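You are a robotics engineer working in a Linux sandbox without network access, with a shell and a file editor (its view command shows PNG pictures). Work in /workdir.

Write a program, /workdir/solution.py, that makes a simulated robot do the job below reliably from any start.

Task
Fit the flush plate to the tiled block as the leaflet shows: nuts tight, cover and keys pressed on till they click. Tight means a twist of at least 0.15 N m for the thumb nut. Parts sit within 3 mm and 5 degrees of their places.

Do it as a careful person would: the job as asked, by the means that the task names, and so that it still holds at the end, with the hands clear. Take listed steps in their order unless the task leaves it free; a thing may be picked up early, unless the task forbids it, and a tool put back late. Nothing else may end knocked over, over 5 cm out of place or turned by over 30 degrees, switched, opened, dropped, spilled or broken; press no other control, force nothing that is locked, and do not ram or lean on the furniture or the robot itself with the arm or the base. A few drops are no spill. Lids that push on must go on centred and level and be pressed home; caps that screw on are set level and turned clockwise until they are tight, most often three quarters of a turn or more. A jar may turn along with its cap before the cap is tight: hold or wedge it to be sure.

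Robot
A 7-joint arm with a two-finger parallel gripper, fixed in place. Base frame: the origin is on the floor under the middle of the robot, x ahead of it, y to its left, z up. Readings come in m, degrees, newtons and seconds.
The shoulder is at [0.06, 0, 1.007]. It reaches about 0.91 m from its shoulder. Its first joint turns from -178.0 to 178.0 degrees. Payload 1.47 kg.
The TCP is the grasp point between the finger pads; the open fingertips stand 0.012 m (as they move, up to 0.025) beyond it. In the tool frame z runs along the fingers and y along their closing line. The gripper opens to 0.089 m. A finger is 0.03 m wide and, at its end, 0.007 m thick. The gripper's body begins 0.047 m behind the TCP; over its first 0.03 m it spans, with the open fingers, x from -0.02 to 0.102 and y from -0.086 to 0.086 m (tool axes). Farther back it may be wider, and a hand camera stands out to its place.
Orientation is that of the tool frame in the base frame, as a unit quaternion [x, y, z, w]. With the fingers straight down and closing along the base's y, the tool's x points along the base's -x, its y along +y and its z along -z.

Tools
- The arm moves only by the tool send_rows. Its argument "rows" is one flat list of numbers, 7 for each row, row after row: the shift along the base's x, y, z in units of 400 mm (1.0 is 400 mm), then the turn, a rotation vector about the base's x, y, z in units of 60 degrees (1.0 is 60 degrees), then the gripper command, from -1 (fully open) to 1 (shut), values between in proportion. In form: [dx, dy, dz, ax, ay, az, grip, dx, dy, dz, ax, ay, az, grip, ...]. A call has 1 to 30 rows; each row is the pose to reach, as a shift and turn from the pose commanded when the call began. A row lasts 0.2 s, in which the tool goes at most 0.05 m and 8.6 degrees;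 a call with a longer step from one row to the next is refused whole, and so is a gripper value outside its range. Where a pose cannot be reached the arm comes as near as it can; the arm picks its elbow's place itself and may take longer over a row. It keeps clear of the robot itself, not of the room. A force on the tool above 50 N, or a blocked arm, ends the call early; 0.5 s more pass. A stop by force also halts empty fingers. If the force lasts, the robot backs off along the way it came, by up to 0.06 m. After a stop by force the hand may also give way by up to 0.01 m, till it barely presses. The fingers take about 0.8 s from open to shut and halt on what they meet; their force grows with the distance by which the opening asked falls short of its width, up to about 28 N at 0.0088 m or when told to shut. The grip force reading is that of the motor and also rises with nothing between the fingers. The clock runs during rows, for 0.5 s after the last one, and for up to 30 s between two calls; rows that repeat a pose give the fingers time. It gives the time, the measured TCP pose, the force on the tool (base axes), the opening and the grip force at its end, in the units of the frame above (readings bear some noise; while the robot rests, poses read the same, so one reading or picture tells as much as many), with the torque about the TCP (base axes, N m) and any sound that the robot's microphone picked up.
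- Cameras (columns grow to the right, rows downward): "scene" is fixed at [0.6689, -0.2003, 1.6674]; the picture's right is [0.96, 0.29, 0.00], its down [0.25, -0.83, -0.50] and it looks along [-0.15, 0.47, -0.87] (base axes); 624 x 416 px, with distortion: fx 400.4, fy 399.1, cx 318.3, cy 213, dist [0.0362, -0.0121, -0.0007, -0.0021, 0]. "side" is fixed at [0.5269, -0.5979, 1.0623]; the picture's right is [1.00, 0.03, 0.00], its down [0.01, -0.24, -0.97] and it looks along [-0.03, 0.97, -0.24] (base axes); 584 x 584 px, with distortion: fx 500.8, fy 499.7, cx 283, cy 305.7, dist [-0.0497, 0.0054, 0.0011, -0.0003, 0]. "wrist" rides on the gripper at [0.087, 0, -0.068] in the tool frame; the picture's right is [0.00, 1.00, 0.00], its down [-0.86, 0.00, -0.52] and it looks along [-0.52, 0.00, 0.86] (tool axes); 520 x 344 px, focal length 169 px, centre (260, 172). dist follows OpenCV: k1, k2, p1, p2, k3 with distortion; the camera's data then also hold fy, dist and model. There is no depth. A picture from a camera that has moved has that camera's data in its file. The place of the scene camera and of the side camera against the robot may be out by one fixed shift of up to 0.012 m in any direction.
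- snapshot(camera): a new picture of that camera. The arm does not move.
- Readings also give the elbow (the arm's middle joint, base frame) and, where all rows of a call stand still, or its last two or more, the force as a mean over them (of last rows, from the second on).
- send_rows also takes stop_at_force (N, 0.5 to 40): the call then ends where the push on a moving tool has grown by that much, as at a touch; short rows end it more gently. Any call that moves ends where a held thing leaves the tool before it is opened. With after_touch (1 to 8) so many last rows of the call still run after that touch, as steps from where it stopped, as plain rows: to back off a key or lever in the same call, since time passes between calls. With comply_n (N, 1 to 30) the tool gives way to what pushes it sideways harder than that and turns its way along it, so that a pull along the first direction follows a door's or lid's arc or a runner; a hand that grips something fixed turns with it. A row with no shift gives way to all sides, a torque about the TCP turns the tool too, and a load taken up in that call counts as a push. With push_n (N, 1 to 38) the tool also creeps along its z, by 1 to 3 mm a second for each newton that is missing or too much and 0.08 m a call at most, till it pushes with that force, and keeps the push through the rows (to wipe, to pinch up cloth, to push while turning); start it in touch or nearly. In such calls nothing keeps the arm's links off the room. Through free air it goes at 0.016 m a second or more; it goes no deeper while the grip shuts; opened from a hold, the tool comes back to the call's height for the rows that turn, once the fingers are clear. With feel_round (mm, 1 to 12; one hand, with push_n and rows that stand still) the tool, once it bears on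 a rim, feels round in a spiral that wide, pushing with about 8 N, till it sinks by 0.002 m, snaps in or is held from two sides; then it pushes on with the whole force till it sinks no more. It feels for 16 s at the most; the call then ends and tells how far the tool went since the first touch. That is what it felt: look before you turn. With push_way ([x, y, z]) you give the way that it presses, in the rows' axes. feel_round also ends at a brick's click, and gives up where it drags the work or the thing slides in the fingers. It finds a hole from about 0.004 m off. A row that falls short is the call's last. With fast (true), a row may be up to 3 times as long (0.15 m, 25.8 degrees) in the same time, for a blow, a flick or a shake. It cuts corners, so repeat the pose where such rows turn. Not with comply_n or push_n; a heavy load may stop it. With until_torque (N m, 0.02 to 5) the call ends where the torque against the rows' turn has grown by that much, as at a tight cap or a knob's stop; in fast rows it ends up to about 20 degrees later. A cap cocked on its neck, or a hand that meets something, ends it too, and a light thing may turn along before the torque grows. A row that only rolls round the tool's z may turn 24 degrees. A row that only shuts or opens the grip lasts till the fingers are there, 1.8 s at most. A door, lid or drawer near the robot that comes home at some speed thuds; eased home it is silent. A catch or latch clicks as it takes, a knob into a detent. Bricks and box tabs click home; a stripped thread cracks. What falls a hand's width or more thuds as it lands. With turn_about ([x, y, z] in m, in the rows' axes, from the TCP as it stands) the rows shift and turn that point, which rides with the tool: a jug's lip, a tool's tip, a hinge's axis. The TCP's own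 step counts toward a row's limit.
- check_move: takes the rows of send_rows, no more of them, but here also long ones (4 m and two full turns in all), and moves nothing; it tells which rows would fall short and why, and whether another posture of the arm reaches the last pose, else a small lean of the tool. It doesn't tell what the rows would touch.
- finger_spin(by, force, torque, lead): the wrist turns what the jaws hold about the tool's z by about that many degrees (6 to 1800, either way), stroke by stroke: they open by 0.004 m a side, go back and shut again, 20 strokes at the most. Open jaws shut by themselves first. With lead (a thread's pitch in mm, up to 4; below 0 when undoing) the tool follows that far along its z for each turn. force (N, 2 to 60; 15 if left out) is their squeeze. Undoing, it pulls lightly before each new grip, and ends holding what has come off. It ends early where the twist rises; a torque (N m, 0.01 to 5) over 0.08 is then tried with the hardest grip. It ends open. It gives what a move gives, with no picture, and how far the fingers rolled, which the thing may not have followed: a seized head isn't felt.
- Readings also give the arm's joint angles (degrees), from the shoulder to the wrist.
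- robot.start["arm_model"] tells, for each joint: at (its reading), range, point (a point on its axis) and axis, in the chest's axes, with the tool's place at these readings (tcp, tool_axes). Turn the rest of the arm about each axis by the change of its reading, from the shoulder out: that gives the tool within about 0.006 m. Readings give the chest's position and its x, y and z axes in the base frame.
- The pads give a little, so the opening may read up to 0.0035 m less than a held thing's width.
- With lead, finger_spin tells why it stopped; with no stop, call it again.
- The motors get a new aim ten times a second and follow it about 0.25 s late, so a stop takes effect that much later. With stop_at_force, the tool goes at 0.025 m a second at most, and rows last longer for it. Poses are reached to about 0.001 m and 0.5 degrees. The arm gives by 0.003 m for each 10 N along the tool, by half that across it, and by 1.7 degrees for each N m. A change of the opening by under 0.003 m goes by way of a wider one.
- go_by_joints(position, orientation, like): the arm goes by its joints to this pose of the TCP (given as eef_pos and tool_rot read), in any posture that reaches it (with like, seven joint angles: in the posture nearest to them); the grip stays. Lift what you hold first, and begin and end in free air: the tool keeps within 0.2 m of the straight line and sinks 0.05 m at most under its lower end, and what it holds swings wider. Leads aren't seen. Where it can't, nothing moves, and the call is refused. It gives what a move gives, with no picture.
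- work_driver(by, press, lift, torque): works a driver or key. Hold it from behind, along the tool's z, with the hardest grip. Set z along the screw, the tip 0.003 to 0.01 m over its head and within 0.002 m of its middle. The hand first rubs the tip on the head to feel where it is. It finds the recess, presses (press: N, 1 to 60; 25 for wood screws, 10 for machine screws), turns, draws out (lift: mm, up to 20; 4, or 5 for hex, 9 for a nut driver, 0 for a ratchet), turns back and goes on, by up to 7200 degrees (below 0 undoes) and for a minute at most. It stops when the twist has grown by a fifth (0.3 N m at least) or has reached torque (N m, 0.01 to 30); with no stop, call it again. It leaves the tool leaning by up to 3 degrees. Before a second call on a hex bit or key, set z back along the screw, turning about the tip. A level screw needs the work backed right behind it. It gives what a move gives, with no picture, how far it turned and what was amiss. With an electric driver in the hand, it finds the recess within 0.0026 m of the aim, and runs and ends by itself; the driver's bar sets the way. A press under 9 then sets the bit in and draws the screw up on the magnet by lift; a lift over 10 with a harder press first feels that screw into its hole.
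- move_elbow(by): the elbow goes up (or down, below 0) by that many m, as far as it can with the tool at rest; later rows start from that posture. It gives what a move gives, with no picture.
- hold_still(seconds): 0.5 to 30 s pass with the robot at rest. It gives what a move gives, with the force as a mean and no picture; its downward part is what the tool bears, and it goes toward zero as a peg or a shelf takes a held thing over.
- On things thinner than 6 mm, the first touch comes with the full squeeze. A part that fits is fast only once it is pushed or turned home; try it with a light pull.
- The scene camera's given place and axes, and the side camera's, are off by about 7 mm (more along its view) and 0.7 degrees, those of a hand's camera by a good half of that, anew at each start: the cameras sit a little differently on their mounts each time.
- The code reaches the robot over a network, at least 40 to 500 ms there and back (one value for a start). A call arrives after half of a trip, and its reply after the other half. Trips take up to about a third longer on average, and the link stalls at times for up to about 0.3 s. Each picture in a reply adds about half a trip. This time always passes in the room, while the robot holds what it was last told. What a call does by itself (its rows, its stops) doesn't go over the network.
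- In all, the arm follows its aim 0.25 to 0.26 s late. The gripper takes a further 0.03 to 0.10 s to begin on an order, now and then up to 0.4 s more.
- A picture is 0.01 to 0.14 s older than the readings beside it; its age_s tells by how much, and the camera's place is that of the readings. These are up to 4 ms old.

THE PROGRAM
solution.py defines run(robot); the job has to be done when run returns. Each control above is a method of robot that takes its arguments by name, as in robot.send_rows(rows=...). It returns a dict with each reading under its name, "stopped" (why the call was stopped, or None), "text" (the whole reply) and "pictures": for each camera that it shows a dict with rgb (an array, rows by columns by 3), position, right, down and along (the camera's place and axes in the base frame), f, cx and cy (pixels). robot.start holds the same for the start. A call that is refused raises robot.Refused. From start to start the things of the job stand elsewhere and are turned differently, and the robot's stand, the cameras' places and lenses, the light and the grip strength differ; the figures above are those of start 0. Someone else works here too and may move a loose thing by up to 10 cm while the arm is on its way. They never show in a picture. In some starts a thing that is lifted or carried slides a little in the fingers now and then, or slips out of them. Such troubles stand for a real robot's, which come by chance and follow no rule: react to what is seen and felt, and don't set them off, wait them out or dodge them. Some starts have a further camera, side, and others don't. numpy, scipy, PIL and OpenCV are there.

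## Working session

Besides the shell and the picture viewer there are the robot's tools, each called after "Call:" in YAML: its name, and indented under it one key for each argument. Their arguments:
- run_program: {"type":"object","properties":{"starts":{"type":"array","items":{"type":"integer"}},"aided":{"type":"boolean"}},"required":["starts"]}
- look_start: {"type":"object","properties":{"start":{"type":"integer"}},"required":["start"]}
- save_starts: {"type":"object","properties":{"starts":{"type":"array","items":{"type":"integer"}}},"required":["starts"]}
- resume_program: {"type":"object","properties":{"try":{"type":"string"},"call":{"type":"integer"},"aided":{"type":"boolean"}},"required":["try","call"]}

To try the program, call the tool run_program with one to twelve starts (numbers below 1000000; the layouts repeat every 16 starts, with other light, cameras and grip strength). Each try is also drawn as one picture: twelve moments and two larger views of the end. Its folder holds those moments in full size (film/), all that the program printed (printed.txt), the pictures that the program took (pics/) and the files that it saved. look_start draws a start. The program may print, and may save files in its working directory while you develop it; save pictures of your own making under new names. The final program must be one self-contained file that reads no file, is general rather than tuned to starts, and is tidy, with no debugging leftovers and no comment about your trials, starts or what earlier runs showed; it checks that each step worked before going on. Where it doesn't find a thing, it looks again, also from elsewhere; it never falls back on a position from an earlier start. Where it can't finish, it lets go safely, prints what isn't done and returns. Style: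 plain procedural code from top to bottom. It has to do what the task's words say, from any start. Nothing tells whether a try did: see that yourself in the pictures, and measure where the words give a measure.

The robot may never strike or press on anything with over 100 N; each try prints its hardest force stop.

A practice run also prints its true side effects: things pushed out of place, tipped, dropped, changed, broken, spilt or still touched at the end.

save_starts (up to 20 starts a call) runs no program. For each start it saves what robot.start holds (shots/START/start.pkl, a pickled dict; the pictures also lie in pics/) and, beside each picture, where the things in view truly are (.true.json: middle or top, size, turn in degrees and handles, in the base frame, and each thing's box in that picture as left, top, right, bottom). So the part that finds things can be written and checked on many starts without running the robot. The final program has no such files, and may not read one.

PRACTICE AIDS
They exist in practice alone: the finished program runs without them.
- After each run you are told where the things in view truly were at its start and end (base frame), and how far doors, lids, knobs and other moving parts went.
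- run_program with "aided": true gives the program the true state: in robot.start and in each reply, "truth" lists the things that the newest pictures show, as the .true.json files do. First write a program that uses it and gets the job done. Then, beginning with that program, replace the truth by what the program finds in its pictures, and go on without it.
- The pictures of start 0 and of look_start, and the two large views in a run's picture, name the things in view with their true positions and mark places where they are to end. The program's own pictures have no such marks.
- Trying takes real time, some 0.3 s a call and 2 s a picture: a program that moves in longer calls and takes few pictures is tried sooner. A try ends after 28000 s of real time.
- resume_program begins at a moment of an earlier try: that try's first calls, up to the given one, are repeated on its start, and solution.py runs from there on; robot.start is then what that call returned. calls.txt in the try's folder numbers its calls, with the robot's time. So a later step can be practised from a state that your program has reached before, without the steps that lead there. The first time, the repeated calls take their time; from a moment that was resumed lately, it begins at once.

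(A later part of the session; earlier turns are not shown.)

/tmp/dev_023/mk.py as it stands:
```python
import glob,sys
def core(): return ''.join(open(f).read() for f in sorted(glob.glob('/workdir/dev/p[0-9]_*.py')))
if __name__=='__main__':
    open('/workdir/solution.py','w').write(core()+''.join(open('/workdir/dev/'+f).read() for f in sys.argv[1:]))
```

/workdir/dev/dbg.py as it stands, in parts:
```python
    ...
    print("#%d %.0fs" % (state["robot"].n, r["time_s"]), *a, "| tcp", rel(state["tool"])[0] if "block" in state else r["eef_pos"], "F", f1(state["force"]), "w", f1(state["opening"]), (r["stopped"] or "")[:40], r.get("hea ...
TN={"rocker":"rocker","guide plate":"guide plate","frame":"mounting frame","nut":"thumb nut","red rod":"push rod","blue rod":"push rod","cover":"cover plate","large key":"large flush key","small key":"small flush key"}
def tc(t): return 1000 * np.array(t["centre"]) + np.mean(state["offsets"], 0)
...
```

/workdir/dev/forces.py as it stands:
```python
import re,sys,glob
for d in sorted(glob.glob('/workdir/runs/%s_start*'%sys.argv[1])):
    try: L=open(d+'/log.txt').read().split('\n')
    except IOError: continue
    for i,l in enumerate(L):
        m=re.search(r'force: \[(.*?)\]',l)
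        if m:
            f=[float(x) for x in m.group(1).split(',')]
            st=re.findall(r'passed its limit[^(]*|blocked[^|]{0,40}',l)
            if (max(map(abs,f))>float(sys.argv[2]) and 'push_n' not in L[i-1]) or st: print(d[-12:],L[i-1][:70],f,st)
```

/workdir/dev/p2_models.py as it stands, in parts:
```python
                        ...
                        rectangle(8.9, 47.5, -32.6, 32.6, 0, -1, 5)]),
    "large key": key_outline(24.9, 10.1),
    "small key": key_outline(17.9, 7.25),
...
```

```bash
cd /workdir/dev; python3 forces.py 038 8; sed -n '/STEP 9/,/STEP 10/p' /workdir/runs/038_start145/trace.txt | grep -v "fallen?" | sed 's/large flush key//; s/large key//' | cut -c1-215 | head -70
```

```text
038_start145 #350 send_rows {'rows': 4, 'stop_at_force': 5} [large key] [-2.1, -24.0, 9.1] []
038_start145 #351 send_rows {'rows': 3} [large key] [-4.2, -32.9, 19.4] []
038_start145 #352 hold_still {'seconds': 0.5} [large key] [-5.8, -33.5, 21.7] []
038_start145 #353 send_rows {'rows': 4} [large key] [-1.8, -4.9, 9.1] []
038_start145 #354 hold_still {'seconds': 0.5} [large key] [0.6, -3.6, 9.1] []
#263 658s STEP 9  0 | tcp [13.9, -27.1, 77.9] F [0.2, 0.0, 0.0] w 88.8  
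#265 660s locate  [91.2, -155.5, -29.8] [54.8, -0.0, -0.0] 2 1.0 | tcp [87.9, -159.4, 90.3] F [-0.1, 0.4, -0.3] w 88.8  
#267 662s refit  [91.0, -155.3, -29.7] [54.7, 0.5, 0.4] 0.98 | tcp [91.2, -154.5, 12.3] F [0.0, -0.1, 0.7] w 75.7  
   truth  [90.7, -156.1, -38.1] yaw 55.0 tilt 0 z [-46.0, -30.0]
#267 662s plan True 10.35 64 6 [54.7, 0.0, -0.0] [0.0, 0.0, -6.0] [-29.3, -0.1, 30.0] [-0.0, 0.0, 0.0] | tcp [91.2, -154.5, 12.3] F [0.0, -0.1, 0.7] w 75.7  
#270 665s down [91.0, -155.3, -15.8] [54.7, 0.0, 180.0] | tcp [91.0, -155.3, -15.4] F [-0.5, -0.1, 0.7] w 75.7  
#272 667s hold q 0.86 shift [-0.1, -0.0, 0.4] turn [-0.0, -0.2, 0.1] TRUE [-0.9, -0.1, 0.6] tilt 0 | tcp [91.6, -155.0, -15.4] F [-0.1, -0.2, -0.1] w 63.9  
#274 670s TROUBLE the arm did not get where it was sent (stopped in row 8: the held thing left the tool; the commanded pose is now the measured one) | tcp [43.7, -93.6, 66.3] F [0.2, 0.0, -0.2] w 0.0 stopped in row 
   truth  [90.7, -156.1, -38.1] yaw 55.0 tilt 0 z [-46.0, -30.0]
#278 674s block again [-0.4, -0.3, 23.7] [-0.1, 0.0, 0.0] 0.93 | tcp [-9.3, -37.9, 150.6] F [-0.5, -0.5, -0.3] w 88.8  
#282 678s fallen [106.6, -104.1, -21.9] [-65.7, 87.7, -160.8] | tcp [22.9, -51.1, 132.8] F [0.2, -0.6, 0.4] w 88.8  
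   truth  [105.7, -111.1, -21.1] yaw -95.0 tilt 90 z [-46.0, 5.0]
#284 692s locate  [106.3, -104.1, -21.9] [-77.4, 88.0, -172.1] 1 1.0 | tcp [118.5, -86.0, 76.0] F [0.0, 1.5, 0.1] w 88.8  
#286 698s plan False 35.55 64 6 [94.8, -30.0, -0.0] [-24.1, -0.0, -8.9] [-221.0, 28.3, -16.6] [14.2, 0.0, 0.0] | tcp [106.4, -102.2, 47.9] F [0.2, -0.4, 0.0] w 76.2  
#290 705s down [106.0, -102.1, 19.8] [94.8, 30.0, 180.0] | tcp [106.0, -102.5, 20.0] F [-0.2, -1.2, 0.1] w 76.2  
#292 708s TROUBLE the arm did not get where it was sent (stopped in row 2: the held thing left the tool; the commanded pose is now the measured one) | tcp [105.6, -101.5, 34.3] F [1.4, 0.8, 0.5] w 59.4 stopped in ro
   truth  [105.7, -111.1, -21.1] yaw -95.0 tilt 90 z [-46.0, 5.0]
#298 716s fallen [101.7, -143.0, -47.3] [-89.3, 1.8, -179.5] | tcp [91.9, -57.1, 134.1] F [0.0, 0.6, -0.2] w 88.9  
   truth  [101.7, -143.1, -38.1] yaw 90.0 tilt 180 z [-46.0, -30.0]
#300 730s locate  [101.7, -143.1, -47.3] [-89.7, 1.7, -179.8] 1 1.0 | tcp [98.4, -146.3, 91.3] F [-0.1, -0.4, 0.0] w 88.9  
#302 741s refit  [101.7, -143.1, -46.8] [-89.7, 1.1, 180.0] 0.96 | tcp [103.3, -145.7, 9.4] F [0.0, 0.1, 0.3] w 76.0  
   truth  [101.7, -143.1, -38.1] yaw 90.0 tilt 180 z [-46.0, -30.0]
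#302 741s plan False 24.42 64 6 [-89.7, -22.0, -0.0] [5.4, -0.0, -10.1] [-221.0, 28.3, -13.2] [-165.8, -90.0, 0.0] | tcp [103.3, -145.7, 9.4] F [0.0, 0.1, 0.3] w 76.0  
#308 760s down [101.8, -156.2, -18.3] [-89.7, 22.0, 180.0] | tcp [101.0, -155.7, -18.4] F [0.7, -0.1, -0.6] w 76.0  
#313 773s set down [-220.2, 28.1, -14.2] [166.3, -89.8, 27.8] | tcp [-248.1, 21.1, -2.2] F [0.3, 0.0, 0.0] w 63.9 stopped in row 6: the force on the tool  
#319 780s block again [-0.4, -0.1, 23.7] [-0.1, 0.0, 0.0] 0.93 | tcp [-8.2, -38.7, 149.3] F [-0.7, -0.3, -0.1] w 88.9  
#321 782s locate  [-220.1, 28.2, -14.8] [-93.3, -89.9, -72.6] 1 1.0 | tcp [-212.7, -9.2, 79.4] F [-0.5, 0.2, -0.4] w 88.9  
#323 790s refit  [-220.8, 27.8, -15.5] [20.5, -88.3, 173.6] 0.94 | tcp [-213.6, 30.9, 34.4] F [0.2, -0.1, 0.1] w 75.6  
   truth  [-228.2, 26.1, -15.1] yaw 14.0 tilt 90 z [-40.0, 11.0]
#323 790s plan False 23.36 64 6 [14.1, -22.0, -0.0] [3.4, -0.0, 2.4] [-221.0, 28.3, -22.7] [-165.8, 0.0, 0.0] | tcp [-213.6, 30.9, 34.4] F [0.2, -0.1, 0.1] w 75.6  
#327 797s down [-211.1, 30.3, 6.3] [14.1, 22.0, 180.0] | tcp [-210.8, 29.7, 6.3] F [-0.7, -0.3, 0.2] w 75.6  
#332 806s set down [-220.8, 28.8, -23.7] [-165.9, -0.0, -0.1] | tcp [-242.6, 23.3, -14.0] F [-0.3, -0.4, 0.2] w 63.9 stopped in row 7: the force on the tool  
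#338 815s locate  [-221.7, 28.7, -24.0] [-165.9, -0.0, 0.0] 2 0.95 | tcp [-211.3, -9.5, 76.6] F [0.3, 0.3, -0.1] w 88.8  
#340 817s refit  [-221.9, 28.7, -23.7] [-165.5, 0.0, -0.8] 0.94 | tcp [-221.9, 29.3, 20.6] F [-0.6, -0.1, 0.1] w 62.7  
   truth  [-222.1, 28.1, -32.1] yaw 14.0 tilt 0 z [-40.0, -24.0]
#340 817s plan True 10.46 51 6 [104.5, 0.0, -0.0] [-0.0, -0.0, -6.0] [-29.3, -0.1, 30.0] [180.0, 0.0, 0.0] | tcp [-221.9, 29.3, 20.6] F [-0.6, -0.1, 0.1] w 62.7  
#343 821s down [-221.9, 28.7, -7.2] [104.5, 0.0, 180.0] | tcp [-221.1, 29.1, -6.5] F [-0.9, 0.1, -0.7] w 62.7  
#345 822s hold q 0.91 shift [0.3, -0.0, 0.4] turn [-0.1, 0.8, -0.2] TRUE [0.5, -0.1, 0.7] tilt 0 | tcp [-222.2, 29.2, -6.4] F [-0.3, -0.2, 1.4] w 50.8  
#348 826s hold q 0.9 shift [0.4, -0.1, 0.5] turn [-0.0, 0.6, 0.0] TRUE [0.1, 0.3, 0.2] tilt 0 | tcp [-27.6, 0.8, 64.3] F [0.7, -0.1, 0.3] w 50.8  
#350 828s lowered [-12.5, -0.2, 45.4] [179.0, 1.0, -0.4] | tcp [-12.8, 0.3, 62.7] F [-2.1, -24.0, 9.1] w 9.3 stopped in row 1: the force on the tool  
#351 829s TROUBLE the hand has met something | tcp [-20.4, 2.2, 72.5] F [-4.2, -32.9, 19.4] w 1.6  
   truth  [-27.2, -0.0, 38.9] yaw -0.0 tilt 0 z [30.0, 47.0]
#353 832s TROUBLE the hand has met something | tcp [-39.2, 2.4, 92.9] F [-1.8, -4.9, 9.1] w 0.1  
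   truth  [-27.2, -0.0, 38.9] yaw -0.0 tilt 0 z [30.0, 47.0]
#362 842s fallen None | tcp [-49.2, 38.3, 133.2] F [0.0, -0.6, 1.1] w 88.7  
   truth  [-44.2, 1.0, 18.9] yaw -0.0 tilt 33 z [-1.0, 40.0]
#366 857s fallen None | tcp [-159.1, 45.0, 133.7] F [0.1, -0.6, -0.1] w 88.7  
   truth  [-44.2, 1.0, 18.9] yaw -0.0 tilt 33 z [-1.0, 40.0]
#370 874s fallen None | tcp [-264.7, 50.8, 134.5] F [0.0, 0.6, 0.4] w 88.7  
   truth  [-44.2, 1.0, 18.9] yaw -0.0 tilt 33 z [-1.0, 40.0]
survey: board [-289.6, -14.1, -37.1]; board [295.1, -20.6, -37.0]; holder [380.0, -65.7, -10.1]; rocker [26.6, 10.6, -10.0]; rocker [-26.0, 11.0, -10.0]; guide plate [-0.3, 0.2, -0.2]; frame [0.7, 0.6, 4.0]; nut [81
#396 920s fallen None | tcp [-29.9, 38.4, 132.3] F [0.2, 0.0, 0.7] w 88.7  
   truth  [-44.2, 1.0, 18.9] yaw -0.0 tilt 33 z [-1.0, 40.0]
#396 920s TROUBLE the  was not found | tcp [-29.9, 38.4, 132.3] F [0.2, 0.0, 0.7] w 88.7  
   truth  [-44.2, 1.0, 18.9] yaw -0.0 tilt 33 z [-1.0, 40.0]
#401 933s block again [-7.0, 0.6, 23.7] [-0.3, 0.0, 0.0] 0.93 | tcp [-9.3, -36.2, 152.2] F [0.1, 0.0, -0.1] w 88.7  
#401 933s BLOCK MOVED 6.72 | tcp [-9.3, -36.2, 152.2] F [0.1, 0.0, -0.1] w 88.7  
#405 936s fallen [-41.8, -0.3, 26.5] [-176.3, 30.4, 2.2] | tcp [-44.0, 38.3, 133.6] F [-0.9, 0.0, -0.3] w 88.7  
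   truth  [-37.5, 0.1, 18.9] yaw 0.2 tilt 33 z [-1.0, 40.0]
#407 946s locate  [-41.4, 0.1, 26.6] [-177.1, 30.4, 1.8] 1 0.72 | tcp [-38.7, 21.6, 77.7] F [-0.5, -0.7, 0.5] w 88.7  
#409 952s refit  [-41.2, 0.5, 27.8] [179.7, 29.5, -0.0] 0.6 | tcp [-23.5, 0.7, 78.2] F [0.3, -0.9, 0.6] w 75.9  
   truth  [-37.5, 0.1, 18.9] yaw 0.2 tilt 33 z [-1.0, 40.0]
#409 952s plan False 29.96 64 6 [-0.3, 0.0, -0.0] [2.3, -0.0, -3.7] [-234.5, 25.8, -11.7] [-73.2, 29.5, -0.0] | tcp [-23.5, 0.7, 78.2] F [0.3, -0.9, 0.6] w 75.9  
#412 959s down [-41.4, 0.5, 43.3] [-0.3, 0.0, 180.0] | tcp [-41.7, 1.3, 43.8] F [0.7, -0.4, -0.5] w 75.9  
#415 963s TROUBLE the arm did not get where it was sent (stopped in row 2: the held thing left the tool; the commanded pose is now the measured one) | tcp [-41.1, 4.0, 66.9] F [1.8, -0.3, 1.0] w 59.2 stopped in row 
   truth  [-37.5, 0.1, 18.9] yaw 0.2 tilt 33 z [-1.0, 40.0]
#421 971s fallen [-41.7, 0.7, 26.1] [176.7, 28.5, -2.5] | tcp [-72.0, 36.5, 134.9] F [-0.4, -0.2, 0.7] w 88.6  
   truth  [-37.5, 0.1, 18.9] yaw 0.2 tilt 32 z [-1.0, 40.0]
#423 982s locate  [-41.6, 0.5, 26.1] [177.2, 28.6, -2.2] 1 0.78 | tcp [-39.6, 21.9, 75.5] F [0.3, -0.1, -0.6] w 88.6  
#425 989s refit  [-41.4, 0.8, 27.2] [178.9, 28.6, -1.2] 0.67 | tcp [-24.8, 0.3, 76.0] F [-0.1, 0.6, -0.6] w 75.6  
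```

```bash
cd /workdir/dev; ls; wc -l p*.py; cat p8_work.py
```

```text
an.py
cal0.pkl
cal1.pkl
crop.py
dbg.py
drawlay.py
dv.py
ed.py
fallback_032.py
fitdev.py
forces.py
full.py
g1.py
g2.py
g3.py
g4.py
lay.py
lay2.py
lay3.py
lay4.py
layouts.pkl
m1.py
m2.py
m3.py
margins.py
mk.py
old
old2
old3
old4
p1_geometry.py
p2_models.py
p3_vision.py
p4_motion.py
p5_find.py
p6_parts.py
p7_plan.py
p8_work.py
p9_run.py
stress.py
t1.py
t10.py
t11.py
t12.py
t13.py
t14.py
t15.py
t16.py
t17.py
t18.py
t19.py
t2.py
t20.py
t21.py
t22.py
t23.py
t24.py
t25.py
t26.py
t27.py
t3.py
t30.py
t31.py
t32.py
t33.py
t34.py
t35.py
t36.py
t37.py
t38.py
t39.py
t4.py
t40.py
t41.py
t42.py
t43.py
t44.py
t45.py
t46.py
t47.py
t48.py
t49.py
t5.py
t50.py
t6.py
t7.py
t8.py
t9.py
tc.py
tq.sh
tr.sh
v.py
x1.py
x10.py
x11.py
x12.py
x2.py
x3.py
x4.py
x5.py
x6.py
x7.py
x8.py
x9.py
xlib.py
   87 p1_geometry.py
  140 p2_models.py
  263 p3_vision.py
  207 p4_motion.py
   54 p5_find.py
  323 p6_parts.py
  320 p7_plan.py
  355 p8_work.py
   35 p9_run.py
 1784 total
# ---------------------------------------------------------------- taking and carrying

def least_match(kind):
    """The share of a part's outline that a picture must show where the part is thought to be."""
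    return 0.55 if kind in LARGE else 0.4


def drawn_back(T, distance):
    """The tool pose that far above T, in a direction along the pads."""
    return shifted(T, *(distance * unit((0, 0, 1) - T[:3, 1] * T[2, 1])))


def hover(thing, plan):
    """Brings the open hand over the place where it is to grip; gives the last pose that is clear of all things."""
    state["grip"] = plan["width"] + 2 * plan["spare"]
    target, points, boxes = thing["pose"] @ plan["pose"], hand_points(state["grip"]), obstacles(thing)
    clear = next((d for d in range(16, 80, 6) if clearance(apply(drawn_back(target, d - 5), points), boxes) > 3), 80)
    travel(drawn_back(target, clear + 12), within=3)
    return drawn_back(target, clear)


def refit(thing, views):
    """Measures the thing in all the views. Where the newest one does not show it, it is to be sought once more."""
    kind = thing["kind"]
    if kind.endswith("rod"):
        quality, T = max(spot_rods(views, kind, thing["pose"][:3, 3], 30), key=lambda one: one[0], default=(0, thing["pose"]))
        rest = floor_at(T[:3, 3], kind) + HEIGHTS[kind]
        T = shifted(T, z=(rest - T[2, 3]) * (abs(rest - T[2, 3]) < 2.5))
    else:
        slack = (3, 3, 2, 2, 2, 0 if kind == "nut" else 3)
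        T, quality = fit_thing(views, kind, thing["pose"], slack, (8, 5, 3, 2, 1.5, 1.5))
        quality = min(quality, fit_thing(views[-1:], kind, T, (0.01,) * 6, (1.5, 1.5))[1])
    trace("refit", kind, T, quality); truth(kind, T)
    if quality >= least_match(kind):
        thing["pose"] = T if lean(T) > (5.5 if kind.endswith("rod") else 4) else pose(*T[:3, 3], heading(T[:, 0]))
    elif all(gap(thing["pose"], missed)[0] > 4 for missed in thing["missed"]):
        thing["missed"].append(thing["pose"])
        raise Trouble("the %s is not where it was" % kind)


def close_on(plan):
    """Shuts the fingers hard on a part that is to be fitted; step by step and lightly on one held by an edge."""
    width = 0 if plan["final"] or plan["width"] < 8 else plan["width"]
    set_opening(max(0, width - 5))
    while state["grip"] > 0 and state["opening"] < state["grip"] + 4:
        set_opening(max(0, state["opening"] - 5))


def take(thing, view, goals):
    """Measures the thing from further sides and grips it; gives the plan that it follows."""
    kind, views = thing["kind"], [view]
    if kind.endswith("rod"):
        views.append(look_across(thing))
        follow_others(views, thing)
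        refit(thing, views)
    hover(thing, choose_plan(thing, goals))
    views.append(snapshot())
    if share_in_sight(state["tool"], thing, views[-1]) > 0.4:
        refit(thing, views)
    plan = choose_plan(thing, goals)
    trace("plan", plan["final"], plan["cost"], plan["width"], plan["spare"], f1(hand_angles(inv(state["block"]) @ thing["pose"] @ plan["pose"])), f1(apply(plan["pose"], (0, 0, finger_length(plan["width"])))), plan["goal"])
    thing["failed"].append(plan["pose"])
    go_exactly(hover(thing, plan))
    target = thing["pose"] @ plan["pose"]
    feel_to(target, 5)
    if state["tool"][2, 3] > target[2, 3] + 1:
        feel_to(target, 4)
    trace("down", target)
    if gap(state["tool"], target)[0] > 3:
        raise Trouble("the fingers met something beside the %s" % kind)
    close_on(plan)
    if not (plan["width"] - 4 if plan["final"] else 3.5) < state["opening"] < plan["width"] + (2.5 if plan["final"] else 5):
        raise Trouble("the fingers did not close on the %s" % kind)
    seat = inv(plan["pose"])
    x, _, z = (inv(state["tool"]) @ thing["pose"] - seat)[:3, 3]
    state.update(held=(thing, shifted(seat, x, 0, z)), width=state["opening"], taken_at=state["tool"])
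    if plan["final"] and not kind.endswith("rod") and see_hold()[1] < least_match(kind):
        raise Trouble("the fingers do not hold the %s as planned" % kind)
    if plan["final"]:
        thing["failed"].pop()
    return plan


def held_pose():
    return state["tool"] @ state["held"][1]


def tool_for(T):
    """The tool pose that puts the held thing at T."""
    return T @ inv(state["held"][1])


def still_gripped():
    return state["opening"] > state["width"] - 3


def see_hold():
    """The held thing's pose in the tool's frame as a new picture shows it, and how well it matches."""
    thing, seat = state["held"]
    view = snapshot()
    axes = view["tool"] @ pose(*seat[:3, 3])
    slack = (1, 0.3, 2, 0.3, 3, 0.3)
    fits = []
    for slide in (0, 4, 8, -4):
        T, quality = fit_thing([view], thing["kind"], view["tool"] @ pose(z=slide) @ seat, slack, (6, 4, 3, 2, 1.5, 1.5), axes)
        fits.append((quality - gap(T, view["tool"] @ seat)[0] / 40, quality, T))
        if fits[-1][0] > 0.7:
            break
    _, quality, T = max(fits, key=lambda fit: fit[0])
    trace("hold q", quality, "shift", f1((inv(view["tool"]) @ T - seat)[:3, 3]), "turn", f1(Rotation.from_matrix((inv(view["tool"]) @ T @ inv(seat))[:3, :3]).as_rotvec(degrees=True)), *held_truth(thing, view["tool"] @ seat))
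    return inv(view["tool"]) @ T, quality


def check_hold():
    """Makes sure that the thing is still in the fingers, and notes it if it has slid there."""
    thing, seat = state["held"]
    kind = thing["kind"]
    if not still_gripped():
        raise Trouble("the %s slipped out of the fingers" % kind)
    seen, quality = see_hold()
    if quality < least_match(kind):
        raise Trouble("the %s has moved too far in the fingers" % kind)
    across = np.linalg.norm(np.cross((seen - seat)[:3, 3], unit(seat[:3, 3] - MOUNT[:3, 3])))
    if across > 0.8 or gap(seen, seat)[1] > (1 if kind in LARGE else 3):
        state["held"] = thing, seen
        trace("SLID", across)


def lift(height=14.0):
    go(shifted(state["aim"], z=height), stride=7)


def let_go(spare=3.0):
    state["held"][0]["pose"] = held_pose()
    state["held"] = None
    set_opening(state["width"] + 2 * spare)
    go_by_joints(shifted(state["tool"], z=12), state["reply"]["joint angles"])
    go(shifted(state["aim"], z=14))


def set_down(tool, place):
    """Lowers the held thing till it touches near that tool pose, and leaves it lying at place."""
    thing = state["held"][0]
    if max(gap(state["tool"], tool)) > 3:
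        lift()
        travel(shifted(tool, z=20), within=3)
        feel_to(shifted(tool, z=-4), 3)
    trace("set down", held_pose())
    let_go()
    thing["pose"] = place


def recover(thing):
    """After a mishap: frees the hand, and puts what it still holds back where it lay."""
    note(state["robot"].hold_still(seconds=0.5))
    if state["held"] and still_gripped():
        set_down(state["taken_at"], thing["pose"])
    elif state["held"]:
        place, start = held_pose()[:3, 3], thing["pose"][:3, 3]
        state["held"] = None
        thing.update(pose=None, way=list(np.linspace(place, start, int(np.linalg.norm(place - start) / 150 + 1.7))))
        lift(25)
    else:
        set_opening(min(max(state["grip"], state["opening"] + 5), FULL_OPENING))
        lift(30)


# ---------------------------------------------------------------- fitting the parts

def fitted_pose(kind):
    """The measured pose of a fitted part, level and facing the same way as the block."""
    local = inv(state["block"]) @ poses_of(kind)[0]
    return state["block"] @ pose(local[0, 3], local[1, 3], 0, wrap(2 * heading(local[:, 0])) / 2)


def seat_of(kind, x):
    """Where the part is to end."""
    base, y, z = SEATS[kind]
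    return (state["block"] if base == "block" else fitted_pose(base)) @ pose(x, y, z, roll=-90 * kind.endswith("rod"))


def goals_for(kind, seat):
    """The poses at which the hand may leave the part, each with a cost."""
    if kind.endswith("rod"):
        return [(pose(*seat[:2, 3], seat[2, 3] + rise, azimuth(seat[:3, 3]) + 90 + yaw, 0, -90), abs(abs(yaw) - 85) / 10 + rise / 3)
                for yaw in (70, 85, 100, -70, -85, -100) for rise in (2, 16, 20, 24)]
    if kind == "nut":
        return [(seat @ pose(z=6, yaw=yaw), 0) for yaw in range(0, 360, 60)]
    return [(seat @ pose(yaw=yaw), 0) for yaw in range(0, 360, SYMMETRY[kind])]


def insert(kind, goal):
    """Lowers the held part into its place; where it catches, it lifts it, looks and feels again."""
    entry, enough = ENTRIES[kind]
    lift()
    travel(tool_for(shifted(goal, z=entry + 8)), within=3)
    for attempt in range(4):
        check_hold()
        go_exactly(tool_for(shifted(goal, z=entry + 1.5)))
        touched = feel_to(tool_for(shifted(goal, z=-1.5)), 5)
        trace("lowered", held_pose())
        if kind == "nut" and not touched and not feel_to(tool_for(shifted(goal, z=-5)), 5) and still_gripped():
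            state["held"][0]["pose"] = state["held"][0]["pose"] @ NUT_FLIP
            raise Trouble("the nut is upside down, for its thread does not meet the stud's")
        if attempt and held_pose()[2, 3] - goal[2, 3] > enough:
            push(6, 0.4, feel_round=2 + attempt)
            trace("felt", held_pose(), state["reply"]["text"].split("chest axes")[1][50:200].replace("\n", " "))
        if held_pose()[2, 3] - goal[2, 3] <= enough and still_gripped():
            return
        go(tool_for(shifted(goal, z=entry + 6)), stride=5)
    raise Trouble("the %s does not go into its place" % kind)


def insert_rod(goal):
    """Lowers the held rod into its hole; where the tip lands beside the hole, it probes close by."""
    over = shifted(goal, z=state["block"][2, 3] + 41 - goal[2, 3])
    lift()
    travel(tool_for(shifted(over, z=6)), within=3)
    for along, across in ((0, 0), (2.5, 0), (-2.5, 0), (0, 2), (0, -2), (5, 0), (-5, 0)):
        aside = along * goal[:3, 2] + across * goal[:3, 0]
        go_exactly(tool_for(shifted(over, *aside)))
        feel_to(tool_for(shifted(goal, *aside + (0, 0, -1.5))), 3)
        trace("lowered", held_pose(), along, across)
        if not still_gripped():
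            raise Trouble("the rod slipped out of the fingers")
        if held_pose()[2, 3] - state["block"][2, 3] < 33 or held_pose()[2, 3] < goal[2, 3] + 1:
            if along or across:
                feel_to(tool_for(shifted(goal, *aside / 2)), 3)
            return
    raise Trouble("the rod does not go into its hole")


def press(point, force):
    """Presses on a point with the tips of the shut fingers."""
    T = hand(point + (0, 0, finger_length(0)), heading(state["block"][:, 1]))
    state["grip"] = 0
    travel(shifted(T, z=14), within=3)
    go_exactly(shifted(T, z=2.5))
    push(min(force, 4), 1.2)
    push(force)
    trace("pressed", force)
    go(shifted(T, z=14), stride=7)


def clicked():
    return 2 * sum(sound in ("snap", "click") for sound in state["sounds"]) > len(state["sounds"])


def click_on(kind, seat):
    """Presses the part till it is heard to click."""
    for x, force in ((0, 6), (0, 10), (-12, 12), (12, 12), (0, 16)):
        if not clicked():
            press(apply(seat, (3.1 + 7 * x if kind == "cover" else x, 0, 0)), force + 4 * (kind == "cover"))
    if not clicked():
        raise Trouble("the %s does not click on" % kind)


def screw_down():
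    """Turns the held nut down its stud till the twist has reached its mark twice in a row."""
    state["held"][0]["pose"] = held_pose()
    state["held"], tight = None, 0
    for _ in range(8):
        reply = note(state["robot"].finger_spin(by=90 if tight else 1440, force=15, torque=NUT_TORQUE, lead=1.0))
        state["grip"] = 34
        trace("spun", reply["fingers rolled"], f1(hand_angles(state["tool"])), reply["joint angles"][6])
        if reply["stopped"] and "twist" not in reply["stopped"]:
            break
        tight = tight + 1 if reply["stopped"] and (abs(reply["fingers rolled"]) < 30 or not tight) else 0
        if tight == 2:
            return lift(25)
    raise Trouble("the nut does not get tight")


def misfit(thing, seat):
    """How far the part is from its seat: across, upward, and in its angle."""
    kind = thing["kind"]
    off = inv(seat) @ thing["pose"]
    shift = (thing["pose"] - seat)[:3, 3]
    if kind.endswith("rod"):
        angle = np.degrees(np.arccos(np.clip(off[1, 1], -1, 1)))
    else:
        half = SYMMETRY[kind] / 2
        angle = max(lean(off), abs((heading(off[:, 0]) + half) % (2 * half) - half))
    return np.linalg.norm(shift[:2]), shift[2], angle


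def measure_fit(thing, seat):
    """Measures the part from two sides; tells whether it sits in its place."""
    kind = thing["kind"]
    views = [snapshot()]
    state["grip"] = FULL_OPENING
    travel(camera_on(seat[:3, 3], 150, azimuth(seat[:3, 3]) + 40, 20))
    views.append(snapshot())
    slack = (2, 4, 2, 0.5, 0, 0.5) if kind.endswith("rod") else (2, 2, 3, 3, 3, 0 if kind == "nut" else 2)
    fits = [fit_thing(views, kind, start, slack, (5, 3, 2, 1.5, 1.5)) for start in (seat, thing["pose"])]
    thing["pose"], quality = max(fits, key=lambda fit: fit[1])
    across, up, angle = misfit(thing, seat)
    trace("measured", kind, thing["pose"], quality, "off", across, up, angle); truth(kind, seat)
    level = angle < (1.5 if kind in LARGE else 4.5)
    return quality > 0.5 and across < 2.2 and -3.5 < up < (3.5 if kind.endswith("rod") else 1.6) and level


def put_in(kind, goal, seat):
    """Brings the held part to its seat and leaves it there."""
    state["sounds"] = []
    if kind.endswith("rod"):
        insert_rod(goal)
    elif kind != "nut" or np.linalg.norm((held_pose() - seat)[:2, 3]) > 4:
        insert(kind, goal)
    if kind == "nut":
        return screw_down()
    if kind == "cover":
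        push(10)
    let_go()


def fit_once(thing, seat):
    """One go at fitting the part; tells whether it then sits in its place."""
    kind, fell = thing["kind"], "way" in thing
    view = locate(thing)
    across, up, angle = misfit(thing, seat)
    if kind == "nut" or not fell or across > 2.5 or up > 6 or angle > 6:
        plan = take(thing, view, goals_for(kind, seat))
        if not plan["final"]:
            set_down(tool_for(plan["goal"]), laid_at(plan["goal"][:3, 3], kind, plan["goal"]))
            thing["failed"] = []
            return False
        put_in(kind, plan["goal"], seat)
    if kind in CLICKING:
        click_on(kind, seat)
    return measure_fit(thing, seat)


def fit_part(kind, x):
    """Does one step of the leaflet, and tries again where something goes wrong."""
    loose = [thing for thing in state["things"] if thing["kind"] == kind and not thing["settled"]]
    thing = min(loose, key=lambda thing: np.inf if thing["pose"] is None else gap(thing["pose"], seat_of(kind, x))[0])
    reason, shaken = "the %s does not sit in its place" % kind, False
    for attempt in range(20):
        try:
            if shaken:
                recover(thing)
                shaken = False
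            if attempt % 2:
                recheck_block()
            seat = seat_of(kind, x)
            if fit_once(thing, seat):
                level = pose(*thing["pose"][:2, 3], seat[2, 3], heading(thing["pose"][:, 0]))
                return thing.update(settled=True, pose=seat if kind.endswith("rod") else level)
        except (Trouble, state["robot"].Refused) as trouble:
            reason, shaken = str(trouble), True
            trace("TROUBLE", reason); truth(kind); give_up_early(reason)
    raise Trouble(reason)
```

```bash
cd /workdir/dev; cat p4_motion.py; cat p9_run.py; cat mk.py
```

```text
# ---------------------------------------------------------------- moving the arm

SHOULDER = np.array([60.0, 0.0, 1007.0])
WRIST = (76.0, 247.0)  # how far the wrist is beside the tool's axis and behind the TCP
LONGEST_STRETCH = 642.0
FULL_OPENING = 89.0


def listen(reply):
    """Keeps track of the snaps and pops of the parts that click on."""
    state["sounds"] += re.findall("snap|click|pop|crack", str(reply.get("heard")))


def note(reply, asked=None):
    """Keeps the readings of a reply, and an estimate of the pose that the arm is told to hold."""
    tool = np.eye(4)
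    tool[:3, :3] = Rotation.from_quat(reply["tool_rot"]).as_matrix()
    tool[:3, 3] = 1000 * np.array(reply["eef_pos"]) + np.mean(state["offsets"], 0)
    force = np.array(reply.get("mean force", reply["force"]), float)
    aim = tool.copy()
    if np.linalg.norm(force) > 3:
        aim[:3, 3] -= 0.15 * (force + tool[:3, 2] * (force @ tool[:3, 2]))
    if asked is not None and gap(asked, aim)[0] < 2 and gap(asked, aim)[1] < 0.6:
        aim = shifted(asked, *(0.4 * (aim[:3, 3] - asked[:3, 3])))
    listen(reply)
    state.update(reply=reply, tool=tool, aim=aim, force=force, opening=1000 * reply["width"])
    return reply


def rows_for(path):
    grip = float(np.clip(1 - 2 * state["grip"] / FULL_OPENING, -1, 1))
    aim = state["aim"]
    return [float(value) for T in path
            for value in (*(T[:3, 3] - aim[:3, 3]) / 400,
                          *Rotation.from_matrix(T[:3, :3] @ aim[:3, :3].T).as_rotvec(degrees=True) / 60, grip)]


def send(path, **options):
    return note(state["robot"].send_rows(rows=rows_for(path), **options), path[-1])


def azimuth(position):
    return heading(np.asarray(position)[:2] - SHOULDER[:2])


def path_through(waypoints, stride=45.0, turn=8.0, start=None):
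    """Small steps through the waypoints. The camera never swings past the side facing the robot."""
    path, here = [], state["aim"] if start is None else start
    for there in waypoints:
        a, b = hand_angles(here), hand_angles(there)
        outward = azimuth(here[:3, 3]), azimuth(there[:3, 3])
        direct = wrap(b[0] - a[0])
        around = wrap(b[0] - outward[1]) - wrap(a[0] - outward[0]) + wrap(outward[1] - outward[0])
        change = np.array([direct if abs(direct) < 20 else around, b[1] - a[1], b[2] - a[2]])
        angle = np.hypot(abs(change[0]) + abs(change[2]), change[1])
        count = max(1, int(np.ceil(max(gap(here, there)[0] / stride, angle / turn))))
        for t in np.arange(1, count + 1) / count:
            path.append(hand(here[:3, 3] + t * (there[:3, 3] - here[:3, 3]), *(a + t * change)))
        here = there
    return path


def go(*waypoints, within=12.0, stride=45.0):
    """Moves through free air to the last waypoint, and corrects till the tool is that close to it."""
    path = path_through(waypoints, stride)
    for first in range(0, len(path), 30):
        rows = path[first:first + 30]
        reply = send(rows)
        distance, angle = gap(state["tool"], rows[-1])
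        if reply["stopped"] or distance > 15 or angle > 4:
            raise Trouble("the arm did not get where it was sent (%s)" % (reply["stopped"] or "out of reach"))
    for _ in range(4):
        if np.linalg.norm(state["force"]) > 10:
            raise Trouble("the hand has met something")
        if gap(state["tool"], path[-1])[0] > within:
            send([shifted(path[-1], *(state["aim"][:3, 3] - state["tool"][:3, 3]))])


def feel_to(T, force, **options):
    """Moves in short steps toward T; tells whether a touch of that force ended the move."""
    return bool(send(path_through([T], 4.0)[:30], stop_at_force=force, **options)["stopped"])


def set_opening(opening):
    state["grip"] = opening
    send([state["aim"]])


def snapshot():
    """A wrist picture. Its camera data also tell the steady offset of the readings from it."""
    reply = state["robot"].snapshot(camera="wrist")
    listen(reply)
    view = make_view(reply["pictures"]["wrist"], state["opening"])
    state["offsets"].append(view["tool"][:3, 3] - 1000 * np.array(state["reply"]["eef_pos"]))
    return view


def camera_on(target, distance, yaw, pitch):
    """The tool pose at which the wrist camera looks at target from that distance."""
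    T = hand((0, 0, 0), yaw, pitch)
    return shifted(T, *(np.asarray(target)[:3] - apply(T @ MOUNT, (0, 0, distance))))


def arm_at(joints):
    """The tool's pose at these joint angles, with a point on each joint's axis and the axis."""
    model = state["arm"]
    T, points, axes = state["chest"], [], []
    for angle, at, point, axis in zip(joints, model["at"], 1000 * np.array(model["point"]), np.array(model["axis"])):
        points.append(apply(T, point))
        axes.append(T[:3, :3] @ axis)
        turn = np.eye(4)
        turn[:3, :3] = cv2.Rodrigues(np.radians(angle - at) * axis)[0]
        turn[:3, 3] = point - turn[:3, :3] @ point
        T = T @ turn
    tool = np.eye(4)
    tool[:3] = np.c_[np.array(model["tool_axes"]).T, 1000 * np.array(model["tcp"])]
    return T @ tool, np.array(points), np.array(axes)


def solve_joints(T, joints):
    """Joint angles near the given ones that reach T with the third joint kept, or None."""
    moving = [0, 1, 3, 4, 5, 6]
    for _ in range(20):
        tool, points, axes = arm_at(joints)
        error = np.r_[(T[:3, 3] - tool[:3, 3]) / 300, cv2.Rodrigues(T[:3, :3] @ tool[:3, :3].T)[0].ravel()]
        if np.linalg.norm(error) < 0.004:
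            return joints
        slope = np.c_[np.cross(axes, tool[:3, 3] - points) / 300, axes][moving].T
        step = np.degrees(np.linalg.solve(slope.T @ slope + 1e-3 * np.eye(6), slope.T @ error))
        joints[moving] += step * min(1, 25 / abs(step).max())
    return None


def stretch(T):
    """How far the wrist is from the shoulder, at the least, with the tool at T."""
    x, y, z = apply(inv(T), SHOULDER)
    return np.hypot(np.hypot(x, y) - WRIST[0], z + WRIST[1])


def within_reach(T):
    """The pose T, drawn toward the robot as far as needed to keep the arm from being stretched."""
    for _ in range(3):
        T = shifted(T, *(min(LONGEST_STRETCH - stretch(T), 0) * unit(T[:2, 3] - SHOULDER[:2])))
    return T


def posture_for(T):
    """Joint angles with the elbow up and the wrist unwound that reach T with room to spare, or None."""
    outward = azimuth(T[:3, 3])
    low, high = np.array(state["arm"]["range"]).T
    for bend in (50.0, -40.0) if stretch(T) < LONGEST_STRETCH else ():
        joints = solve_joints(T, np.array([outward, 25, 0, 110, 0, bend, -wrap(hand_angles(T)[0] - outward)]))
        if joints is not None and (joints > low + 15).all() and (joints < high - 15).all() and abs(joints[4]) < 80:
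            wrist = arm_at(joints)[1][5]
            if 190 < np.linalg.norm(wrist - SHOULDER) < LONGEST_STRETCH and wrist[2] > TABLE_HEIGHT + 85:
                return joints
    return None


def pose_over(target, distance):
    """A pose within reach from which the wrist camera looks down on target."""
    for pitch, outward in itertools.product((31, 15, 0, 45, -15), (0, -60, 60, -120)):
        T = camera_on(target, distance, azimuth(target), pitch)
        T = shifted(T, *(outward * unit(target[:2] - SHOULDER[:2])), target[2] + distance - (T @ MOUNT)[2, 3])
        if posture_for(T) is not None:
            return T
    raise Trouble("a place is out of the camera's reach")


def go_by_joints(T, like):
    """Goes to T in a posture like the given one; by rows, with the elbow raised, if that is refused."""
    position = (T[:3, 3] - np.mean(state["offsets"], 0)) / 1000
    try:
        reply = note(state["robot"].go_by_joints(position=position.tolist(), like=[float(angle) for angle in like],
                                                 orientation=Rotation.from_matrix(T[:3, :3]).as_quat().tolist()), T)
    except state["robot"].Refused:
        trace("BY ROWS")
        if abs(like[2] - state["reply"]["joint angles"][2]) > 20:
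            note(state["robot"].move_elbow(by=0.2))
        return go(T, within=1.5)
    if reply["stopped"]:
        raise Trouble("the arm was stopped (%s)" % reply["stopped"])


def go_upright(T):
    """Goes by the joints to a pose high over the table, in the posture with the elbow up."""
    like = posture_for(T)
    go_by_joints(T, state["reply"]["joint angles"] if like is None else like)


def go_exactly(T):
    """A last short move through free air, which the joints make more exactly than rows do."""
    if gap(state["tool"], T)[1] > 5:
        go(T)
    for _ in range(2):
        go_by_joints(T, state["reply"]["joint angles"])
        miss = (state["tool"] - T)[:3, 3]
        if np.linalg.norm(miss[:2]) < 0.4:
            break
        T = shifted(T, *(-0.7 * miss[:2]))


def push(force, seconds=1.0, **options):
    """Presses straight down with that force."""
    send([state["aim"]] * round(5 * seconds), push_n=force, push_way=[0, 0, -1], **options)


# ---------------------------------------------------------------- the job

def set_up(robot):
    start = robot.start
    kinds = ["board", "board", "holder"] + [kind for kind, _ in STEPS]
    state.update(robot=robot, arm=start["arm_model"], chest=pose(*(1000 * np.array(start["chest position"]))), mount=MOUNT,
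                 calibrated=False, grip=FULL_OPENING, offsets=[np.zeros(3)], held=None, sounds=[],
                 things=[{"kind": kind, "pose": None, "settled": False, "failed": [], "missed": []} for kind in kinds])
    note(start)


def withdraw():
    """Puts down what the hand still holds, and leaves the empty hand high over the table."""
    try:
        if state["held"]:
            recover(state["held"][0])
        if state["calibrated"]:
            unwind()
    except (Trouble, state["robot"].Refused) as trouble:
        print("The hand could not be drawn back: %s." % trouble)


def run(robot):
    set_up(robot)
    left = list(STEPS)
    try:
        measure_block()
        survey()
        while left:
            fit_part(*left[0])
            del left[0]
        print("The flush plate is fitted.")
    except Exception as trouble:
        print("Stopped: %s. Not done: %s." % (trouble, ", ".join(kind for kind, _ in left)))
    withdraw()
import ast,glob,sys
DEV=('trace','truth','give_up_early')
def core(): return ''.join(open(f).read() for f in sorted(glob.glob('/workdir/dev/p[0-9]_*.py')))
def tidy():
    src=core(); drop=set(); keep=set()
    for node in ast.walk(ast.parse(src)):
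        if isinstance(node,ast.Expr) and isinstance(node.value,ast.Call) and getattr(node.value.func,'id','') in DEV:
            drop|=set(range(node.lineno,node.end_lineno+1))
    out=''.join(l for i,l in enumerate(src.splitlines(True),1) if i not in drop)
    ast.parse(out); assert not any(w+'(' in out for w in DEV+('f1','held_truth'))
    return out
if __name__=='__main__':
    open('/workdir/solution.py','w').write(core()+''.join(open('/workdir/dev/'+f).read() for f in sys.argv[1:]) if sys.argv[1:] else tidy())
```

```bash
cd /workdir/runs/038_start145; ls; grep -n "^#34[3-9]\|^#35[0-8]" -A3 log.txt | cut -c1-330 | head -120
```

```text
calls.txt
film
film.png
log.txt
pics
printed.txt
shots00.pkl
shots01.pkl
shots02.pkl
solution.py
state_step0_22.pkl
state_step10_464.pkl
state_step1_45.pkl
state_step2_68.pkl
state_step3_96.pkl
state_step4_117.pkl
state_step5_144.pkl
state_step6_173.pkl
state_step7_212.pkl
state_step8_241.pkl
state_step9_263.pkl
trace.txt
598:#343 send_rows {'rows': 5, 'stop_at_force': 5} [large key]
599-   time_s: 820.6 | eef_pos: [0.519, 0.116, 0.7796] | tool_rot: [0.992, 0.126, -0.001, 0.001] | force: [-0.9, 0.1, -0.7] | torque: [0.0, 0.01, -0.03] | width: 0.0627 | grasp_force: 0.2 | joint angles: [42.9, 21.2, -28.4, 127.2, 17.1, 35.3, -12.6] | elbow: [0.1839, 0.0801, 1.2644] | joints allow a turn about the tool's z of: [
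600:#344 send_rows {'rows': 1} [large key]
601-   time_s: 822.1 | eef_pos: [0.5191, 0.1171, 0.7797] | tool_rot: [0.992, 0.126, -0.001, 0.001] | force: [-0.8, 0.0, 2.3] | mean force: [-0.29, -0.21, 1.44] | torque: [0.0, 0.01, -0.03] | width: 0.0508 | grasp_force: 27.6 | joint angles: [42.9, 21.2, -28.4, 127.1, 17.1, 35.4, -12.4] | elbow: [0.1848, 0.0826, 1.2618] | joints 
602:#345 snapshot {'camera': 'wrist'} [large key]
603:#346 send_rows {'rows': 2} [large key]
604-   time_s: 823.3 | eef_pos: [0.5183, 0.1171, 0.7944] | tool_rot: [0.992, 0.126, -0.001, 0.001] | force: [-0.2, -0.6, -0.3] | torque: [-0.01, -0.01, 0.02] | width: 0.0508 | grasp_force: 27.9 | joint angles: [43.7, 19.0, -29.4, 127.2, 15.2, 37.2, -11.1] | elbow: [0.178, 0.0753, 1.269] | joints allow a turn about the tool's z o
605:#347 send_rows {'rows': 12} [large key]
606-   time_s: 826.3 | eef_pos: [0.4908, -0.0776, 0.8504] | tool_rot: [1.0, -0.001, 0.0, 0.003] | force: [0.7, -0.1, 0.3] | torque: [-0.01, 0.01, 0.0] | width: 0.0508 | grasp_force: 27.7 | joint angles: [32.0, 5.1, -42.2, 133.4, 4.6, 42.9, -13.5] | elbow: [0.1325, 0.0049, 1.2935] | joints allow a turn about the tool's z of: [230
607:#348 snapshot {'camera': 'wrist'} [large key]
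608:#349 go_by_joints {'position': [0.49043091212437573, -0.07584955850738523, 0.8448662249104661], 'like': [32.0, 5.1, -42.2, 133.4, 4.6, 42.9, -13.5], 'orientation': [0.9999999680335453, 0.00025284957688790136, 1.5482571250075918e-20, 6.123233799998684e-17]} [large key]
609-   time_s: 827.2 | eef_pos: [0.4906, -0.0761, 0.8449] | tool_rot: [1.0, 0.0, 0.0, 0.003] | force: [1.0, -0.1, -1.1] | torque: [0.0, -0.01, -0.01] | width: 0.0508 | grasp_force: 27.6 | joint angles: [31.9, 5.9, -41.9, 133.7, 5.5, 42.0, -14.0] | elbow: [0.1363, 0.0037, 1.2954] | chest position: [-0.0001, 0.0001, 1.0071] | ches
610:#350 send_rows {'rows': 4, 'stop_at_force': 5} [large key]
611-   time_s: 827.9 | eef_pos: [0.4903, -0.0924, 0.8488] | tool_rot: [1.0, -0.008, 0.003, 0.009] | force: [-2.1, -24.0, 9.1] | torque: [-0.09, 0.17, 0.32] | width: 0.0093 | grasp_force: 17.9 | joint angles: [31.3, 5.7, -43.1, 133.3, 4.4, 42.1, -14.0] | elbow: [0.136, 0.0042, 1.2927] | joints allow a turn about the tool's z of: 
612:#351 send_rows {'rows': 3} [large key]
613-   time_s: 829.1 | eef_pos: [0.4922, -0.0848, 0.8586] | tool_rot: [1.0, -0.004, 0.002, 0.008] | force: [-4.2, -32.9, 19.4] | torque: [-0.78, 0.22, 0.13] | width: 0.0016 | grasp_force: 24.3 | joint angles: [31.9, 4.4, -42.8, 132.6, 3.0, 43.9, -12.4] | elbow: [0.128, 0.0055, 1.2973] | joints allow a turn about the tool's z of:
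614:#352 hold_still {'seconds': 0.5} [large key]
615-   time_s: 830.2 | eef_pos: [0.4923, -0.0849, 0.8586] | tool_rot: [1.0, -0.005, 0.0, 0.005] | force: [-5.8, -33.5, 21.7] | mean force: [-5.82, -33.8, 20.55] | torque: [-0.78, 0.22, 0.13] | width: 0.0011 | grasp_force: 23.6 | joint angles: [31.8, 4.6, -42.7, 132.4, 3.5, 44.2, -12.9] | elbow: [0.1319, 0.0023, 1.2938] | chest p
616:#353 send_rows {'rows': 4} [large key]
617-   time_s: 831.5 | eef_pos: [0.4924, -0.066, 0.879] | tool_rot: [1.0, 0.006, -0.001, -0.007] | force: [-1.8, -4.9, 9.1] | torque: [-0.08, -0.02, -0.06] | width: 0.0001 | grasp_force: 22.0 | joint angles: [32.3, 1.2, -41.4, 131.4, 2.1, 47.9, -11.2] | elbow: [0.118, -0.0077, 1.299] | joints allow a turn about the tool's z of: 
618:#354 hold_still {'seconds': 0.5} [large key]
619-   time_s: 832.6 | eef_pos: [0.4922, -0.0661, 0.8789] | tool_rot: [1.0, 0.007, 0.0, -0.008] | force: [0.6, -3.6, 9.1] | mean force: [-0.92, -4.56, 8.36] | torque: [-0.07, -0.05, -0.06] | width: 0.0001 | grasp_force: 21.5 | joint angles: [32.3, 1.1, -41.4, 131.5, 2.1, 47.8, -11.3] | elbow: [0.1166, -0.0061, 1.2987] | chest po
620:#355 send_rows {'rows': 1} [large key]
621-   time_s: 834.1 | eef_pos: [0.4921, -0.066, 0.8788] | tool_rot: [1.0, 0.007, 0.0, -0.008] | force: [-0.1, 0.4, -0.3] | mean force: [-0.11, 0.24, 0.01] | torque: [0.0, 0.01, -0.01] | width: 0.0062 | grasp_force: 0.0 | joint angles: [32.2, 1.0, -41.3, 131.6, 2.1, 47.8, -11.3] | elbow: [0.1144, -0.0037, 1.3008] | joints allow 
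622:#356 send_rows {'rows': 5} [large key]
623-   time_s: 836.4 | eef_pos: [0.4896, -0.0618, 0.9024] | tool_rot: [1.0, 0.01, -0.004, -0.007] | force: [0.4, -0.6, 0.7] | torque: [-0.02, -0.04, -0.01] | width: 0.0062 | grasp_force: 0.0 | joint angles: [32.3, -2.3, -40.5, 130.1, -0.9, 52.2, -8.9] | elbow: [0.1041, -0.0134, 1.3038] | joints allow a turn about the tool's z of
624:#357 send_rows {'rows': 1} [large key]
625-   time_s: 837.2 | eef_pos: [0.4901, -0.0632, 0.9109] | tool_rot: [1.0, 0.01, -0.003, -0.007] | force: [-1.0, 0.1, 0.1] | torque: [-0.02, -0.02, 0.01] | width: 0.0652 | grasp_force: 0.0 | joint angles: [32.1, -3.1, -40.4, 129.3, -1.6, 53.6, -8.4] | elbow: [0.0999, -0.0153, 1.3009] | joints allow a turn about the tool's z of:
626:#358 go_by_joints {'position': [0.4896, -0.061800000000000015, 0.9259192230332625], 'like': [-8.153823225700842, -4.075501477163821, 0.0, 128.60432722636804, 0.00660708947640806, 55.46580171191769, 0.006829310703105016], 'orientation': [0.9974715526243016, -0.07106688191601578, -4.351591473191582e-18, 6.107751720809457e-17]}
627-   time_s: 838.7 | eef_pos: [0.4895, -0.0617, 0.926] | tool_rot: [0.998, -0.069, 0.0, 0.0] | force: [-0.2, -0.2, 0.4] | torque: [0.01, 0.01, -0.01] | width: 0.0887 | grasp_force: 0.0 | joint angles: [-8.1, -4.0, 0.0, 128.5, 0.0, 55.5, -0.3] | elbow: [0.0937, -0.0043, 1.3025] | chest position: [-0.0, -0.0, 1.0069] | chest axe
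628-#359 send_rows {'rows': 4} [large key]
629-   time_s: 840.1 | eef_pos: [0.4543, -0.0769, 0.9081] | tool_rot: [0.96, -0.092, 0.265, 0.025] | force: [-0.5, -0.5, -0.1] | torque: [-0.02, 0.01, -0.02] | width: 0.0887 | grasp_force: 0.0 | joint angles: [-10.0, -23.2, -1.4, 163.9, -1.7, 8.4, 1.0] | elbow: [-0.0076, 0.0086, 1.2977] | joints allow a turn about the tool's z o
```

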